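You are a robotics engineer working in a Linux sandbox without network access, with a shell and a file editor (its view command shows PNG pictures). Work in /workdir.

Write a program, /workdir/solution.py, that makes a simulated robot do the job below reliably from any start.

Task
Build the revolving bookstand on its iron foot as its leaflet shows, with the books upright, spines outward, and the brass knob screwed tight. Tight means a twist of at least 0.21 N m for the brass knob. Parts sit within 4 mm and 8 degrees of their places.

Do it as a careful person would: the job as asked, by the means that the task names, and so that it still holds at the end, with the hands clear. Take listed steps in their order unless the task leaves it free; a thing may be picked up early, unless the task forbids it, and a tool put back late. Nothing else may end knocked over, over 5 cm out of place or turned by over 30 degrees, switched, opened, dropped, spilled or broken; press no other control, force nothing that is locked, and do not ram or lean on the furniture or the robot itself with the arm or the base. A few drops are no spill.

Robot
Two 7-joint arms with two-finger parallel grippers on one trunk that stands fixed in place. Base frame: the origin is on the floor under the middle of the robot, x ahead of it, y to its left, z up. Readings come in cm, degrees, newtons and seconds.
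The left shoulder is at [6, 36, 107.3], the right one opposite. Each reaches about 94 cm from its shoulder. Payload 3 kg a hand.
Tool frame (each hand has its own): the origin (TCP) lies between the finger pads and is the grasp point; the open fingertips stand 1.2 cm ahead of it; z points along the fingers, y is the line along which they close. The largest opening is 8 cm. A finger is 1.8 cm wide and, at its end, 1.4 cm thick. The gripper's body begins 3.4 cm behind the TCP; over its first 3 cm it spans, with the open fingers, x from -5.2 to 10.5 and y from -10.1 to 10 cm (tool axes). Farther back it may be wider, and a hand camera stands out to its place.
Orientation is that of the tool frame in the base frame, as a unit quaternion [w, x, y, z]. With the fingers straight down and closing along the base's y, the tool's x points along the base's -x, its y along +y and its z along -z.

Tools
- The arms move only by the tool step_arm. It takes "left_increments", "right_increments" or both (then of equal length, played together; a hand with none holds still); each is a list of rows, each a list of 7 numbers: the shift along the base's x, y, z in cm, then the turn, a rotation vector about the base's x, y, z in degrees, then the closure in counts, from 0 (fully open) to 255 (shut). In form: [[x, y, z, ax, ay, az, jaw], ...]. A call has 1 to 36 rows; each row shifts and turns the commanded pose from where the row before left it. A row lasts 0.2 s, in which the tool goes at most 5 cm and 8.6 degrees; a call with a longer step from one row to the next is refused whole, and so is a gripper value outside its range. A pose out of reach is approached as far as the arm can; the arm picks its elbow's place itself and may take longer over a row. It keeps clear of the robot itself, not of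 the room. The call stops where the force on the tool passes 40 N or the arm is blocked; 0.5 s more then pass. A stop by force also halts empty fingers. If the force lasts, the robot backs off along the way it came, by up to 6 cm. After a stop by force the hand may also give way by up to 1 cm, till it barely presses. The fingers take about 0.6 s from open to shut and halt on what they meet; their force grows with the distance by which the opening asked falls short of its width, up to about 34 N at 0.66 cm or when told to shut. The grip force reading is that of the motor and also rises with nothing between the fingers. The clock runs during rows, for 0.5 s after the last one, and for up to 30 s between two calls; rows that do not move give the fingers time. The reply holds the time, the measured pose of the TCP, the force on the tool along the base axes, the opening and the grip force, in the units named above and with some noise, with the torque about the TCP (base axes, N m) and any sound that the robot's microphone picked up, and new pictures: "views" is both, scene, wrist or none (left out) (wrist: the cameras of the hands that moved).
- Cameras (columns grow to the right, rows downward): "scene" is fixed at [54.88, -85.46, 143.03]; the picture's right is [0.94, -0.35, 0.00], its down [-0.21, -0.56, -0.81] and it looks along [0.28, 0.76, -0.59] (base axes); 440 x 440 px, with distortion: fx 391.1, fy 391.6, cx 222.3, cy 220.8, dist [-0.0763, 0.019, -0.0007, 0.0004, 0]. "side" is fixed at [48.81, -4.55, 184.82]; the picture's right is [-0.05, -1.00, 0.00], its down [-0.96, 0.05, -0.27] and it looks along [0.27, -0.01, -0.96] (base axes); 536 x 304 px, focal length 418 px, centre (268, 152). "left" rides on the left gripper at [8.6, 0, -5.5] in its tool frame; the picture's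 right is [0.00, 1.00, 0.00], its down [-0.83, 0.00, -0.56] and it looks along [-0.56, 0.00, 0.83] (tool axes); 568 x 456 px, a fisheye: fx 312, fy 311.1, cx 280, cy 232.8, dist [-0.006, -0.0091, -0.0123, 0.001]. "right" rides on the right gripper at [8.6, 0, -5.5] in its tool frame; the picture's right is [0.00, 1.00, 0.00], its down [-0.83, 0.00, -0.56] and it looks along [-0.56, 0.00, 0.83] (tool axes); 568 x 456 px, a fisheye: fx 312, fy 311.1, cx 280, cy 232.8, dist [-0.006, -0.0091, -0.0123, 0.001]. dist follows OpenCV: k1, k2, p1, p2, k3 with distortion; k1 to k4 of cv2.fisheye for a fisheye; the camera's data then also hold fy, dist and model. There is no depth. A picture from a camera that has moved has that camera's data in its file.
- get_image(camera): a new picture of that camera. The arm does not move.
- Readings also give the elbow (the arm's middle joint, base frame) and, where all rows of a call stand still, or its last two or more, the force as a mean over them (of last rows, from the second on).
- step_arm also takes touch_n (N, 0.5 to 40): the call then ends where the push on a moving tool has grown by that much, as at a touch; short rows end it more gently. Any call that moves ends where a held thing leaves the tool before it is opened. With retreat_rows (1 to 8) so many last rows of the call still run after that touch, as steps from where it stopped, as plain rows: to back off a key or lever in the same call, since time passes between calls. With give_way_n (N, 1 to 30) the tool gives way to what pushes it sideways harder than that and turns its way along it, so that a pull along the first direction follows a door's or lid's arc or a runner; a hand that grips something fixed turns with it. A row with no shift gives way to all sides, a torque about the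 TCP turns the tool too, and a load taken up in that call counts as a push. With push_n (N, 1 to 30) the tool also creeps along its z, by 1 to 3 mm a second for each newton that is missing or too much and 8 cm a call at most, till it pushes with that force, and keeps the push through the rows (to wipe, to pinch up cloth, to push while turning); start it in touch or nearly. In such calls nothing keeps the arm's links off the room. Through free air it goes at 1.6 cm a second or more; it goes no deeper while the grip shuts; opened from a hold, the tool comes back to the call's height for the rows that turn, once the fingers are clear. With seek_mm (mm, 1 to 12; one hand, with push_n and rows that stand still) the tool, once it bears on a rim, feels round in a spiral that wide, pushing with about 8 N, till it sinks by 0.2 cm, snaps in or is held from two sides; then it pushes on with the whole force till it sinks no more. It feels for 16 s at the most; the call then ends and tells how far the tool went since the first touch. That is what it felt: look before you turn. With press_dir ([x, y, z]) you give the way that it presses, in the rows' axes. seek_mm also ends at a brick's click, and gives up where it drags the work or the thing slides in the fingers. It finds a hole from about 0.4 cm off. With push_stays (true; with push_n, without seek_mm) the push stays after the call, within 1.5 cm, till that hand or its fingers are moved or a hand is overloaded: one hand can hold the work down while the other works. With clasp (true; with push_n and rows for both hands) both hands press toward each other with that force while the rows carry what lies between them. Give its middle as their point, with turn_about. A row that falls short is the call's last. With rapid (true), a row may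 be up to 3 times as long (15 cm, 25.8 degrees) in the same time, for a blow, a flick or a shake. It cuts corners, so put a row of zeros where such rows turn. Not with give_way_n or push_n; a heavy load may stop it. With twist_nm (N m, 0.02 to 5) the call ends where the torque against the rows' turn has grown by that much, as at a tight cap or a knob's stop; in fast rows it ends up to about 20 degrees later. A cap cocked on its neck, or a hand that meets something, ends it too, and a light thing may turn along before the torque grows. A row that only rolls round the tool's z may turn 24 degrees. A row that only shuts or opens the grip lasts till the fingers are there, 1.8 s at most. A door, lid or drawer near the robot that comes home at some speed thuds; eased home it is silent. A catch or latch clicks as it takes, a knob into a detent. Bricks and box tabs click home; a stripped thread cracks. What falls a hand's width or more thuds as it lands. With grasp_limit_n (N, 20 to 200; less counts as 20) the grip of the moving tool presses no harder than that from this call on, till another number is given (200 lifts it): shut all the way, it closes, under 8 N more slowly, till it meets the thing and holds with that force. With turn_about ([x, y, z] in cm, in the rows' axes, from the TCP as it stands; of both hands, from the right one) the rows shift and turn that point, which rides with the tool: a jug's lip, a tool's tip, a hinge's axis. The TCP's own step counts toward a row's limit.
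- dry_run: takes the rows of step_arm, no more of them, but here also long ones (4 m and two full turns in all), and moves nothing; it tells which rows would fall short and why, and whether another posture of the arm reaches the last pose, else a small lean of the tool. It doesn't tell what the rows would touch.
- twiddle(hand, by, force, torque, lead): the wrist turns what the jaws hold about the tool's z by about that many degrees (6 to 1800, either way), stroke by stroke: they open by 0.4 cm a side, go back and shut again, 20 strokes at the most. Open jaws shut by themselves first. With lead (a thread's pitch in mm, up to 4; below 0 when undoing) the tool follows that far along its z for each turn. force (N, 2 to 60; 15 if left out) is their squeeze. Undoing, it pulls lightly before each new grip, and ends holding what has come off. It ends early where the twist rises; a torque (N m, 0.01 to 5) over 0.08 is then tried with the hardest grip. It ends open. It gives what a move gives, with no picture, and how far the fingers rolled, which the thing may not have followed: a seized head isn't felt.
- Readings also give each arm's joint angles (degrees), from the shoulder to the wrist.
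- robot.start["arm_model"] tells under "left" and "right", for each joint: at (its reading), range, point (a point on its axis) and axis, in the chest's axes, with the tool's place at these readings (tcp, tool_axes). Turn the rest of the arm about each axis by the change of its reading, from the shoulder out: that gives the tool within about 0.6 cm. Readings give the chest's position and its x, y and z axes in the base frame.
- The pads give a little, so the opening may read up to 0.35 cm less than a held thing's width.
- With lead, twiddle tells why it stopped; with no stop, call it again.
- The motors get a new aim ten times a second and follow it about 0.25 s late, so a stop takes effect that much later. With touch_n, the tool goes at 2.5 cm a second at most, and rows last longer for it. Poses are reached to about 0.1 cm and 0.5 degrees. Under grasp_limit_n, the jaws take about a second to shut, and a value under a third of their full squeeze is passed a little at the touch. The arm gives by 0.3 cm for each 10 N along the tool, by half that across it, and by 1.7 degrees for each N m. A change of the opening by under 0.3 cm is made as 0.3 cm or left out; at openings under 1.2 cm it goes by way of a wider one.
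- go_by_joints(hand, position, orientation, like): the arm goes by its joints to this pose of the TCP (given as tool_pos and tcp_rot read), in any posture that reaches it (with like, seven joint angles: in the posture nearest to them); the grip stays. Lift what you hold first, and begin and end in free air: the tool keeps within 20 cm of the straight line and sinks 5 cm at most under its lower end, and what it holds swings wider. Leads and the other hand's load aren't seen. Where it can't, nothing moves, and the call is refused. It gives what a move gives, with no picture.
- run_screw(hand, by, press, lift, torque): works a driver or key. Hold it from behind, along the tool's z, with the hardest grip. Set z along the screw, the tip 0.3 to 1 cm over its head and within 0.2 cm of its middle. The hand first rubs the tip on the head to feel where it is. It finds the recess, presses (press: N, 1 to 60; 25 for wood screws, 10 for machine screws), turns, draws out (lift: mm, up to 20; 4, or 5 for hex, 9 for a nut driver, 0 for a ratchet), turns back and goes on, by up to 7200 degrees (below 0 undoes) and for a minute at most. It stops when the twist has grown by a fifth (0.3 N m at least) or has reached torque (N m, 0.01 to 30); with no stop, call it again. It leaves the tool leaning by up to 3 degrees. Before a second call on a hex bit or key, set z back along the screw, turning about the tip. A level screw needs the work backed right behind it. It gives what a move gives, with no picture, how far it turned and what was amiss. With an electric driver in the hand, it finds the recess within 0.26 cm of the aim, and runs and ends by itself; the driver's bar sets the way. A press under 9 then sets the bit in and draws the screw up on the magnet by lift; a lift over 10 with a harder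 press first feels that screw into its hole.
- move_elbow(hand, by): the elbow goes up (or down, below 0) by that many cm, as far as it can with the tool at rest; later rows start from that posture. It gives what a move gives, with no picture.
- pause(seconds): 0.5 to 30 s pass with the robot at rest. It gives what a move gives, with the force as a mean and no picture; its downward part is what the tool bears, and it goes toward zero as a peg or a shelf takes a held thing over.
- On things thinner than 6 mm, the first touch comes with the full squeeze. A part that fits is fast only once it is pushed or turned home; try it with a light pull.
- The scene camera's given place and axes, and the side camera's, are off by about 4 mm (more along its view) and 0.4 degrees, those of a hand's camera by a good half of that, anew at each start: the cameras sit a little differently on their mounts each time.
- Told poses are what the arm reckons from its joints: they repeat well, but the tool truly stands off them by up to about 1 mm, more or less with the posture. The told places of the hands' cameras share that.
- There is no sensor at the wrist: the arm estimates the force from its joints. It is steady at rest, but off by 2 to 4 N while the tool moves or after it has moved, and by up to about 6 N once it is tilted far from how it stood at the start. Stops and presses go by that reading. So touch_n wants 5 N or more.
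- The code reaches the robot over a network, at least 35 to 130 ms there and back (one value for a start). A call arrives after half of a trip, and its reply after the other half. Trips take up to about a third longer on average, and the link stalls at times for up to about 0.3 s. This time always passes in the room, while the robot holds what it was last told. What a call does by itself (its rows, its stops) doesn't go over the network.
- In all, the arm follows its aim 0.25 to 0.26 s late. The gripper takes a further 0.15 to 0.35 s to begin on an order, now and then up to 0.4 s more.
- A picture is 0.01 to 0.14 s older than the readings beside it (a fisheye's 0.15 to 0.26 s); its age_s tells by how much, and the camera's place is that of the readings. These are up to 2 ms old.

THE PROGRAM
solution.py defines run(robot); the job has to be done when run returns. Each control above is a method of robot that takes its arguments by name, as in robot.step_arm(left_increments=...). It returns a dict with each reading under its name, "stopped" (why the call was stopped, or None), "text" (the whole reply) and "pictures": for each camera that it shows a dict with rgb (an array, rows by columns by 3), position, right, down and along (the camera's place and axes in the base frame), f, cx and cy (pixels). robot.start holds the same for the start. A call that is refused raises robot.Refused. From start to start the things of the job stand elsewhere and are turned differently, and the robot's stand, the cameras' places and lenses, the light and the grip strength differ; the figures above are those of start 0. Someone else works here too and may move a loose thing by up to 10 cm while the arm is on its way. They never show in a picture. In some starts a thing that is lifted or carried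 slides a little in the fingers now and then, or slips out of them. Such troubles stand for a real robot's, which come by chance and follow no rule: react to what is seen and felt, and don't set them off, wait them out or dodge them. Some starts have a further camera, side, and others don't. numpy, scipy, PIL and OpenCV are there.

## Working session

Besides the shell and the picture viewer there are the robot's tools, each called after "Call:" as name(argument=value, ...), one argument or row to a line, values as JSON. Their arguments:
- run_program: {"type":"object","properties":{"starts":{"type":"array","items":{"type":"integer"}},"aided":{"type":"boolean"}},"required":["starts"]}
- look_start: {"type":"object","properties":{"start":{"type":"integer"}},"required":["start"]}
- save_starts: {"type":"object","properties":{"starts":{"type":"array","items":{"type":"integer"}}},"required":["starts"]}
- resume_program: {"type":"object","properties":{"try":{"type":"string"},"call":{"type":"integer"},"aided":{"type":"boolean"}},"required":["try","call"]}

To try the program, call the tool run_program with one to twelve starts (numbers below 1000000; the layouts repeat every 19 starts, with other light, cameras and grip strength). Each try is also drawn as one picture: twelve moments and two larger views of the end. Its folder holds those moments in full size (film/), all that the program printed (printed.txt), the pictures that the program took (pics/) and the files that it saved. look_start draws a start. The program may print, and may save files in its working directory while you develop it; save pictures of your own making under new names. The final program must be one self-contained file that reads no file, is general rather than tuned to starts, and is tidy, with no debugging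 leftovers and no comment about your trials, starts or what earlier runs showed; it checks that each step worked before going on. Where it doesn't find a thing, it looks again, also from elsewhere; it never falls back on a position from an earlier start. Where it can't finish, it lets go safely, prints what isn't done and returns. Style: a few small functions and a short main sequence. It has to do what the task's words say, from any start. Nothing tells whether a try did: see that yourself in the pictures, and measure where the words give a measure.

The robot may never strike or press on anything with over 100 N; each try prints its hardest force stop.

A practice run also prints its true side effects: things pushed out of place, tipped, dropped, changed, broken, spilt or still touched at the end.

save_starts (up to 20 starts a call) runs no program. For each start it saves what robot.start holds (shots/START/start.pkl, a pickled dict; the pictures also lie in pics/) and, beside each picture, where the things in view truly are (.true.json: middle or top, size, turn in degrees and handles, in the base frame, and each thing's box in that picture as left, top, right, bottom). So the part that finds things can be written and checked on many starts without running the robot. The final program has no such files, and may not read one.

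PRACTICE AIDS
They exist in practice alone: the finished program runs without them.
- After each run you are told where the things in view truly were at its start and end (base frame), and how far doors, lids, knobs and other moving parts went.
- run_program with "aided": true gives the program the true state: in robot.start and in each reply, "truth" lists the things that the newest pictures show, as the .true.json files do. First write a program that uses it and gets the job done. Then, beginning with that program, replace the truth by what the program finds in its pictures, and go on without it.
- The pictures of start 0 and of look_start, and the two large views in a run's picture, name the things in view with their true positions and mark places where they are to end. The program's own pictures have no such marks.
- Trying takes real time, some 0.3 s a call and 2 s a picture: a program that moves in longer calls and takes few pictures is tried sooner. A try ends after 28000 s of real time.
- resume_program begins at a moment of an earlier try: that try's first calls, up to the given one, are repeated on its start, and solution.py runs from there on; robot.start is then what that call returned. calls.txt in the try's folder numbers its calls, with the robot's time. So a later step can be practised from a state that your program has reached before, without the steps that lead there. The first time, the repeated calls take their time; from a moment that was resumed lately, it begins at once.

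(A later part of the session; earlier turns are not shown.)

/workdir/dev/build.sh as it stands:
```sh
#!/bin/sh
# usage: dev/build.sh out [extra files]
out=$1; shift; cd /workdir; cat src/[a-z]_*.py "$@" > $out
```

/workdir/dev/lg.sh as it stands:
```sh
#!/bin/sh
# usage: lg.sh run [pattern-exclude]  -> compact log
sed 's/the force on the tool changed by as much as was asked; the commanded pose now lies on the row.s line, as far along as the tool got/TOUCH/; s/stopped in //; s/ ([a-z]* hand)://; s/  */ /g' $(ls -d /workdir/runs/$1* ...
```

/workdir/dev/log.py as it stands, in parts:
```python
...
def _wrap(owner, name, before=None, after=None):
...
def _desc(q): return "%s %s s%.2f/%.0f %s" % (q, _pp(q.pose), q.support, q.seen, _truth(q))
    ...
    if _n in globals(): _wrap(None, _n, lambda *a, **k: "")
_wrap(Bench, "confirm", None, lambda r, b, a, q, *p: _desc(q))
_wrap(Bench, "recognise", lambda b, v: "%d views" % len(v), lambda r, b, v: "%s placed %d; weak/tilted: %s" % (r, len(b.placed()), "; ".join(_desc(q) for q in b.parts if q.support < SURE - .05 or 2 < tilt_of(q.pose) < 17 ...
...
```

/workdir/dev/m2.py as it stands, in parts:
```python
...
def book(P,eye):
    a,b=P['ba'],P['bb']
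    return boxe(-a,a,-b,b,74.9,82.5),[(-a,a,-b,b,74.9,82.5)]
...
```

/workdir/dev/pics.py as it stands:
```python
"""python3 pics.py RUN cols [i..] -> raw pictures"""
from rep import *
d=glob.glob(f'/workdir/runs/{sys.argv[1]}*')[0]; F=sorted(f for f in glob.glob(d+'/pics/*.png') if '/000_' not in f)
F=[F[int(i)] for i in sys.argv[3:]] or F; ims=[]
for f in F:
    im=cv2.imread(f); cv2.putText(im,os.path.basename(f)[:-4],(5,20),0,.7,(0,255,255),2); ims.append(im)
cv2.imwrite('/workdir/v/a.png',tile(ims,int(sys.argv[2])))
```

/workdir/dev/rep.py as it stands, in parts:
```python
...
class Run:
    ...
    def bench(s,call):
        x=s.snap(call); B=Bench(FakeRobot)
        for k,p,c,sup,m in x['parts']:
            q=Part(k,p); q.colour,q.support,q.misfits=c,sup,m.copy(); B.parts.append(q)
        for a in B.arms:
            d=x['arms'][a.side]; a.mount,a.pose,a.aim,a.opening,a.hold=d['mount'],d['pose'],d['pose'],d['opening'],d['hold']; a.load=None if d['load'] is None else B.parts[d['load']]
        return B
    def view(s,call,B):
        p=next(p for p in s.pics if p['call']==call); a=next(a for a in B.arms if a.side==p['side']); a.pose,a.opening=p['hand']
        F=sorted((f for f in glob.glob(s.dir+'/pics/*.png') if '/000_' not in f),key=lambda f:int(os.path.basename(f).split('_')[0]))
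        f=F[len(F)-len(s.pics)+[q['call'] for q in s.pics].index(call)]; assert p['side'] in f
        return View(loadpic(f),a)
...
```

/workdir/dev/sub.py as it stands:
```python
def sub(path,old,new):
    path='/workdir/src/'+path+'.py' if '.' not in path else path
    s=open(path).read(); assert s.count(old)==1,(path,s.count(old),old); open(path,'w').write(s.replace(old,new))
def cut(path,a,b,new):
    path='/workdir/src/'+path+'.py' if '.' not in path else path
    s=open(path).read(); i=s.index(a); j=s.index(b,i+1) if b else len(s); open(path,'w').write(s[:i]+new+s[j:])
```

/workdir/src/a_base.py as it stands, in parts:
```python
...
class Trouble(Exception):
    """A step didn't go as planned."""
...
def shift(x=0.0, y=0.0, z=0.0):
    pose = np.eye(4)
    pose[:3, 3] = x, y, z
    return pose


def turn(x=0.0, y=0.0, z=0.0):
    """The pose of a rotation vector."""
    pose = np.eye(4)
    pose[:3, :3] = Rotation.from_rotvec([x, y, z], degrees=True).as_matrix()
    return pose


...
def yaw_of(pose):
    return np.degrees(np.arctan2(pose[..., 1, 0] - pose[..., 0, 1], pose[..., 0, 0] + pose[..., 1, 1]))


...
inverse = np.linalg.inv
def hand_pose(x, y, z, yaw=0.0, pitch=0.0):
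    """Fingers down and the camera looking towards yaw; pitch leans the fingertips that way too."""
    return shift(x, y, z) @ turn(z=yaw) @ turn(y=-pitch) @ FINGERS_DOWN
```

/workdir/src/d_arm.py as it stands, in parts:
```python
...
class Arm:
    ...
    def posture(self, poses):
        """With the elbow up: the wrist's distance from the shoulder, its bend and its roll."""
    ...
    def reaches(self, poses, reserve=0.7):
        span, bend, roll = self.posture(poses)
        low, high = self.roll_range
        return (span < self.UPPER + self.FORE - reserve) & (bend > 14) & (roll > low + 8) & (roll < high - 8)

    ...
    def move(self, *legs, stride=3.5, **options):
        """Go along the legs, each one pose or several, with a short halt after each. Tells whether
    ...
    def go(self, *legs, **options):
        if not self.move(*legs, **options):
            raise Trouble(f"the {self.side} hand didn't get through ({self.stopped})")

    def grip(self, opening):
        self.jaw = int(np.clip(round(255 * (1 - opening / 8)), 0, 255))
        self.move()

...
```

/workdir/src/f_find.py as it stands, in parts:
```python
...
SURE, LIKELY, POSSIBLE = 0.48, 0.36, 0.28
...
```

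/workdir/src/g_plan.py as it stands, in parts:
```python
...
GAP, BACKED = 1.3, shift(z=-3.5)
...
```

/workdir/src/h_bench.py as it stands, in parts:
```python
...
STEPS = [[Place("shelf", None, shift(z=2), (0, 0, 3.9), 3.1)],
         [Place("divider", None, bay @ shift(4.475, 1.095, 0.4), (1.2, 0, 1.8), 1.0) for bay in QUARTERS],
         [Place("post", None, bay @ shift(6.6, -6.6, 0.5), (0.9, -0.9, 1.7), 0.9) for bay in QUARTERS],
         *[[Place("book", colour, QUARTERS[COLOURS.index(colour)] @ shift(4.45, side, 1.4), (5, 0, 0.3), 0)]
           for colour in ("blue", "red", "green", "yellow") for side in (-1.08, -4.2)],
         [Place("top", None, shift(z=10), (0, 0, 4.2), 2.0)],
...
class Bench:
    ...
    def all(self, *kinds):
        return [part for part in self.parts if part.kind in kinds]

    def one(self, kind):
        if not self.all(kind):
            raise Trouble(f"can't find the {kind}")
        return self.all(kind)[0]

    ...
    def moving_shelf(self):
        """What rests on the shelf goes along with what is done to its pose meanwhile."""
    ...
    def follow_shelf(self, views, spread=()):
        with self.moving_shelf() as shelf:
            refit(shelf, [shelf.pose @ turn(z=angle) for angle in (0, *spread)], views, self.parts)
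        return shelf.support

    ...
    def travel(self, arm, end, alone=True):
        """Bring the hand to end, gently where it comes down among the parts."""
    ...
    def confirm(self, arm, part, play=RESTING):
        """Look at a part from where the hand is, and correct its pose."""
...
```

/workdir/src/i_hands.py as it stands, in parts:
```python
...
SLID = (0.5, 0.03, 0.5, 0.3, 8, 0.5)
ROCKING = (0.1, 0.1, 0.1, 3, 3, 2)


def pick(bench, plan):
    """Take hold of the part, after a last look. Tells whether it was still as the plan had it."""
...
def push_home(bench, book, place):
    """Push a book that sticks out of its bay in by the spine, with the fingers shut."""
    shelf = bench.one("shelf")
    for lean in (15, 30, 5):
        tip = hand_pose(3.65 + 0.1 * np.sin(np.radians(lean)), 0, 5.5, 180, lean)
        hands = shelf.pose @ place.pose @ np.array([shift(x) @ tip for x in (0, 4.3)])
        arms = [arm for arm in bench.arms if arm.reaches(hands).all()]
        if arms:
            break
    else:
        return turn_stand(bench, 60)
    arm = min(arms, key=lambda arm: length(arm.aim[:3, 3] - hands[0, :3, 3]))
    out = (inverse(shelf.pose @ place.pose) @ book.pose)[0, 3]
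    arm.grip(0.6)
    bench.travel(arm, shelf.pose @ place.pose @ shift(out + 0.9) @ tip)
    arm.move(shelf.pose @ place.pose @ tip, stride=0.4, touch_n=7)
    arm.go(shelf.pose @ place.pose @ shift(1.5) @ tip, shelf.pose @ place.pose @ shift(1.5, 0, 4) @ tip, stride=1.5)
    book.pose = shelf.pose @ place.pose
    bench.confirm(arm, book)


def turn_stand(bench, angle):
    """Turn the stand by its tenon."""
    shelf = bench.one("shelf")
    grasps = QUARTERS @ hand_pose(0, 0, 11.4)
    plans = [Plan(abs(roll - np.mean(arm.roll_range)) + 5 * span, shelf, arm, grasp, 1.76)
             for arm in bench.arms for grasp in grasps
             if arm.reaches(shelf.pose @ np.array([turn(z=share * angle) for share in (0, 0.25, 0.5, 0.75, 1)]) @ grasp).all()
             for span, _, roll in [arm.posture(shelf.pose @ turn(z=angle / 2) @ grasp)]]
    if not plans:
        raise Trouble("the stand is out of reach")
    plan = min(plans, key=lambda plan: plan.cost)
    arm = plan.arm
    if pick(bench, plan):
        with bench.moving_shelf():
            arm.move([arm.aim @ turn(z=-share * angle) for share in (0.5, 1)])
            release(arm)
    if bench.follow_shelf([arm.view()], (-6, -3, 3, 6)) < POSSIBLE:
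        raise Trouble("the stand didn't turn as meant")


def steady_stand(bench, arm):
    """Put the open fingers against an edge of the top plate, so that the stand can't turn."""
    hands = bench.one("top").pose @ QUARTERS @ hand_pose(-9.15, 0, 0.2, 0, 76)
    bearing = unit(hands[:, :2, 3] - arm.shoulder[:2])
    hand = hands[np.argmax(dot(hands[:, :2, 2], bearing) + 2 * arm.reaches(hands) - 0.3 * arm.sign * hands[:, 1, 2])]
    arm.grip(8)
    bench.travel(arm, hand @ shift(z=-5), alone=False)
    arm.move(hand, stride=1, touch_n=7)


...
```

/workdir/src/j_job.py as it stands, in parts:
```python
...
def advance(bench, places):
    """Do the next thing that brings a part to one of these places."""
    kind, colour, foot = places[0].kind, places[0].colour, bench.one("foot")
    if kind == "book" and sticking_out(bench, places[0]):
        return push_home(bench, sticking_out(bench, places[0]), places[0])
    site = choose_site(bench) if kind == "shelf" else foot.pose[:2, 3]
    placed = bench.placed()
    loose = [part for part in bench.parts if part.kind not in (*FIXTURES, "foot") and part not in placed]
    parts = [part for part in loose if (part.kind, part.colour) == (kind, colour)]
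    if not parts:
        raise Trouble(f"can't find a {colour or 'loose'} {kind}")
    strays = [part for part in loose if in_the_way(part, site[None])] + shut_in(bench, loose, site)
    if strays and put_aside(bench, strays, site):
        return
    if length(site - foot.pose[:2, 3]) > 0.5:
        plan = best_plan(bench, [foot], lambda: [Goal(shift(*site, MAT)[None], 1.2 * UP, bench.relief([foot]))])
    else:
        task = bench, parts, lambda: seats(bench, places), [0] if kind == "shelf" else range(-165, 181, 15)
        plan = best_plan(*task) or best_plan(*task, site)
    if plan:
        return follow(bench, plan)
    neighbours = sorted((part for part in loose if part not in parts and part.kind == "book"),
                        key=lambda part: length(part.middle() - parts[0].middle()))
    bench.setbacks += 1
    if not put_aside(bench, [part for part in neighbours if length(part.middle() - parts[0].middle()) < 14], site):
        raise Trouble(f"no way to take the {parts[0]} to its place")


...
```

```bash
cd /workdir/dev && sh lg.sh 031 | grep -E "asked|thud|o 0"; python3 pics.py 031 3
```

```text
 437 c4 * r 2 [74.01, -4.21, 90.3] F [1.2, -0.9, -0.2] o 0.72
 440 c5 * r 9 [74.04, -4.18, 90.31] F [1.4, -2.4, 0.6] o 0.72
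 441 c7 asked 60 lag 12.138926252247321 shelf [74.11 -4.23 76.96 y-1.2 t0.2] s0.29/113 T[-0.01 -0.12 0.04]
 444 c10 * r 2 heard: thud [73.88, -4.23, 90.27] F [3.4, -0.3, 0.6] o 0.74
 447 c11 * r 9 heard: thud, thud, thud [73.89, -4.18, 90.27] F [2.0, 0.1, 0.0] o 0.72
 448 c13 asked -60 lag 0.17449162512091476 shelf [74.06 -4.16 76.96 y-61.4 t0.2] s0.76/118 T[0.04 0.05 0.04]
 452 c16 * r 2 [73.86, -4.29, 90.27] F [1.5, -1.1, -0.3] o 0.72
 454 c17 * r 10 [73.92, -4.25, 90.32] F [1.7, -0.9, 0.1] o 0.72
 456 c19 asked 60 lag 6.228860308419561 shelf [74.07 -4.18 76.96 y-7.6 t0.2] s0.61/111 T[-0.05 0.03 0.04]
 459 c22 * r 2 [74.02, -3.99, 90.27] F [-0.2, -0.4, 0.9] o 0.72
 462 c23 * r 9 [74.12, -4.02, 90.27] F [1.4, -1.8, 0.0] o 0.72
 463 c25 asked -60 lag -7.963237002720426 shelf [74.00 -4.22 76.96 y-59.7 t0.2] s0.70/118 T[-0.02 -0.01 0.03]
 466 c28 * r 2 [73.93, -3.99, 90.29] F [3.0, -1.9, -0.5] o 0.72
 468 c29 * r 9 [73.88, -3.95, 90.28] F [2.3, 0.0, 0.3] o 0.72
 470 c31 asked 60 lag 7.362493880066919 shelf [74.06 -4.17 76.96 y-7.0 t0.2] s0.58/114 T[-0.05 0.03 0.03]
 473 c34 * r 2 [74.26, -4.36, 90.29] F [-1.1, 0.7, 1.1] o 0.72
 476 c35 * r 9 [74.19, -4.32, 90.32] F [-0.9, 1.5, 0.5] o 0.72
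 477 c37 asked -60 lag -1.818891020557487 shelf [74.01 -4.24 76.96 y-65.2 t0.2] s0.14/125 T[-0.11 -0.04 0.03]
```

View /workdir/v/a.png

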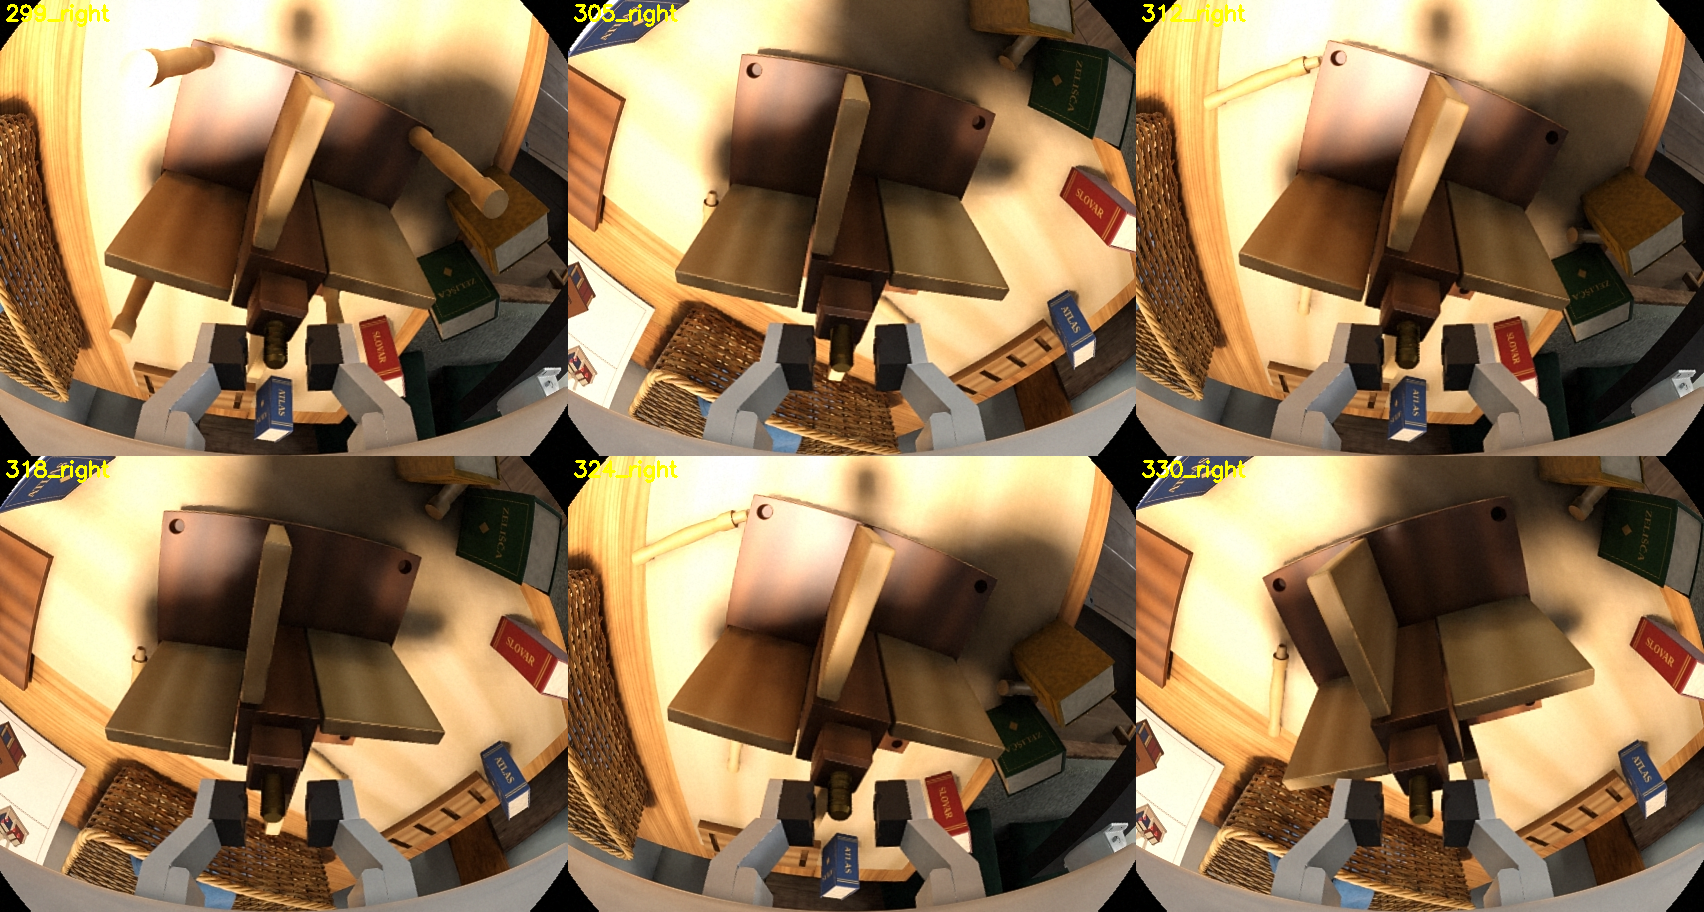

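```bash
cd /workdir/dev && python3 - <<'E'
from sub import *
cut('i_hands','def turn_stand','def steady_stand','''def stroke(bench, angle):
    """An arm, and the poses in which its open fingers, astride a divider, turn the stand by the
    angle, or by a quarter turn of it. None if no divider can be reached for that."""
    shelf, strokes = bench.one("shelf"), []
    angle = np.clip(angle, -90, 90) + SLACK * np.sign(angle)
    arc = np.array([turn(z=share * angle) for share in np.linspace(0, 1, int(abs(angle) / 10) + 2)])
    for place, arm, yaw, lean in itertools.product(filter(bench.occupant, STEPS[1]), bench.arms, (0, 180), (0, -15, 15)):
        hands = shelf.pose @ arc @ place.pose @ hand_pose(1.3, 0, 10.05 + 0.012 * abs(lean), yaw, lean)
        if arm.reaches(np.r_[hands, hands @ BACKED]).all():
            strokes.append((arm.posture(hands)[0].max() + abs(lean) + yaw / 30, arm, hands))
    return min(strokes, key=lambda option: option[0])[1:] if strokes else None


def turn_stand(bench, angle):
    """Turn the stand. The fingers stay open: their snap would throw the posts out of their holes."""
    arm, hands = stroke(bench, angle)
    before = bench.one("shelf").pose
    arm.grip(0.8 + GAP)
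    bench.travel(arm, hands[0] @ BACKED)
    bench.confirm(arm, bench.one("shelf"))
    hands = bench.one("shelf").pose @ inverse(before) @ hands
    arm.go(hands[0] @ shift(z=-1), hands[0], touch_n=6)
    arm.move(hands[1], stride=0.3)
    arm.move(hands[1:], stride=0.55)
    arm.go(arm.aim @ BACKED, stride=1.5)
    with bench.moving_shelf() as shelf:
        shelf.pose = shelf.pose @ turn(z=np.clip(angle, -90, 90))
    if bench.follow_shelf([arm.view()], range(-15, 16, 5)) < LIKELY:
        raise Trouble("the stand didn't turn as meant")


''')
sub('i_hands','ROCKING = (0.1, 0.1, 0.1, 3, 3, 2)\n','ROCKING = (0.1, 0.1, 0.1, 3, 3, 2)\nSEATED = (0.3, 0.3, 0.003, 0.02, 0.02, 0.3)\nSLACK = 7\n')
sub('i_hands','''    book.pose = shelf.pose @ place.pose
    bench.confirm(arm, book)''','''    book.pose = shelf.pose @ place.pose
    bench.confirm(arm, book, SEATED)''')
sub('j_job','''[0] if kind == "shelf" else range(-165, 181, 15)''','''[angle for angle in range(-165, 181, 15)
                                                             if not angle or kind != "shelf" and stroke(bench, angle)]''')
sub('h_bench','(-1.08, -4.2)','(-1.03, -4.24)')
sub('log.py','''_wrap(Bench, "confirm"''','''_wrap(Bench, "follow_shelf", None, lambda r, b, *a: _desc(b.one("shelf"))) if globals().get("_FS") else 0
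_wrap(None, "turn_stand", None, lambda r, b, a: "%d %s" % (a, _desc(b.one("shelf"))))
_wrap(Bench, "confirm"''')
E
cat > x3.py <<'E'

def _fix(B):
    with B.moving_shelf() as sh: sh.pose = shift(*sh.pose[:2, 3], 76.9) @ turn(z=yaw_of(sh.pose))
E
python3 res.py 028 250 x3.py
```

```text
state of confirm 250
```

Call:
resume_program(
  try="028_start19",
  call=249,
  aided=true,
)

```text
start 19: the program ran to its end; ended at 4588 s after 2899 calls; force stops 0; side effects: none; picture: runs/032_start19/film.png
truly, at the start (base frame, cm): iron foot middle [74.1, -4.2, 77.4], turned -142.0 degrees; turning shelf middle [81.0, 15.0, 81.6], turned -88.0 degrees; divider panel middle [73.5, 29.5, 79.8], turned -90.0 degrees; divider panel middle [77.8, 29.5, 79.8], turned -90.0 degrees; divider panel middle [82.1, 29.5, 79.8], turned -90.0 degrees; divider panel middle [86.4, 29.5, 79.8], turned -90.0 degrees; corner post middle [73.5, -42.0, 80.1], turned -90.0 degrees; corner post middle [77.8, -42.0, 80.1], turned -90.0 degrees; corner post middle [82.1, -42.0, 80.1], turned -90.0 degrees; corner post middle [86.4, -42.0, 80.1], turned -90.0 degrees; red miniature book middle [60.0, 12.1, 78.7], turned 31.0 degrees; red miniature book middle [60.6, -32.8, 78.7], turned -90.0 degrees; blue miniature book middle [72.4, -23.7, 78.7], turned 62.0 degrees; blue miniature book middle [69.0, 25.9, 78.7], turned -13.0 degrees; yellow miniature book middle [57.6, -6.2, 78.7], turned 137.0 degrees; yellow miniature book middle [70.3, -32.3, 78.7], turned -177.0 degrees
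truly, at the end (base frame, cm): iron foot middle [74.1, -4.2, 77.4], turned -142.0 degrees; turning shelf middle [74.0, -4.2, 83.6], turned 27.0 degrees; divider panel middle [77.5, -1.2, 82.0], turned 27.0 degrees; divider panel middle [70.5, -7.2, 82.0], turned -153.0 degrees; divider panel middle [77.0, -7.6, 82.0], turned -63.0 degrees; divider panel middle [71.0, -0.7, 82.0], turned 117.0 degrees; corner post middle [65.1, -1.2, 82.1], turned -50.0 degrees; corner post middle [82.9, -7.1, 82.1], turned 122.0 degrees; corner post middle [76.9, 4.7, 82.1], turned -142.0 degrees; corner post middle [71.1, -13.0, 82.1], turned -164.0 degrees; red miniature book middle [75.8, 1.7, 82.1], turned -153.0 degrees; red miniature book middle [73.1, 0.3, 82.1], turned -153.0 degrees; blue miniature book middle [67.6, -2.4, 82.1], turned -63.0 degrees; blue miniature book middle [69.0, -5.0, 82.1], turned -63.0 degrees; yellow miniature book middle [75.0, -8.4, 82.1], turned 27.0 degrees; yellow miniature book middle [67.9, -32.6, 78.7], turned 90.0 degrees
Not in place: yellow book, top, knob
```

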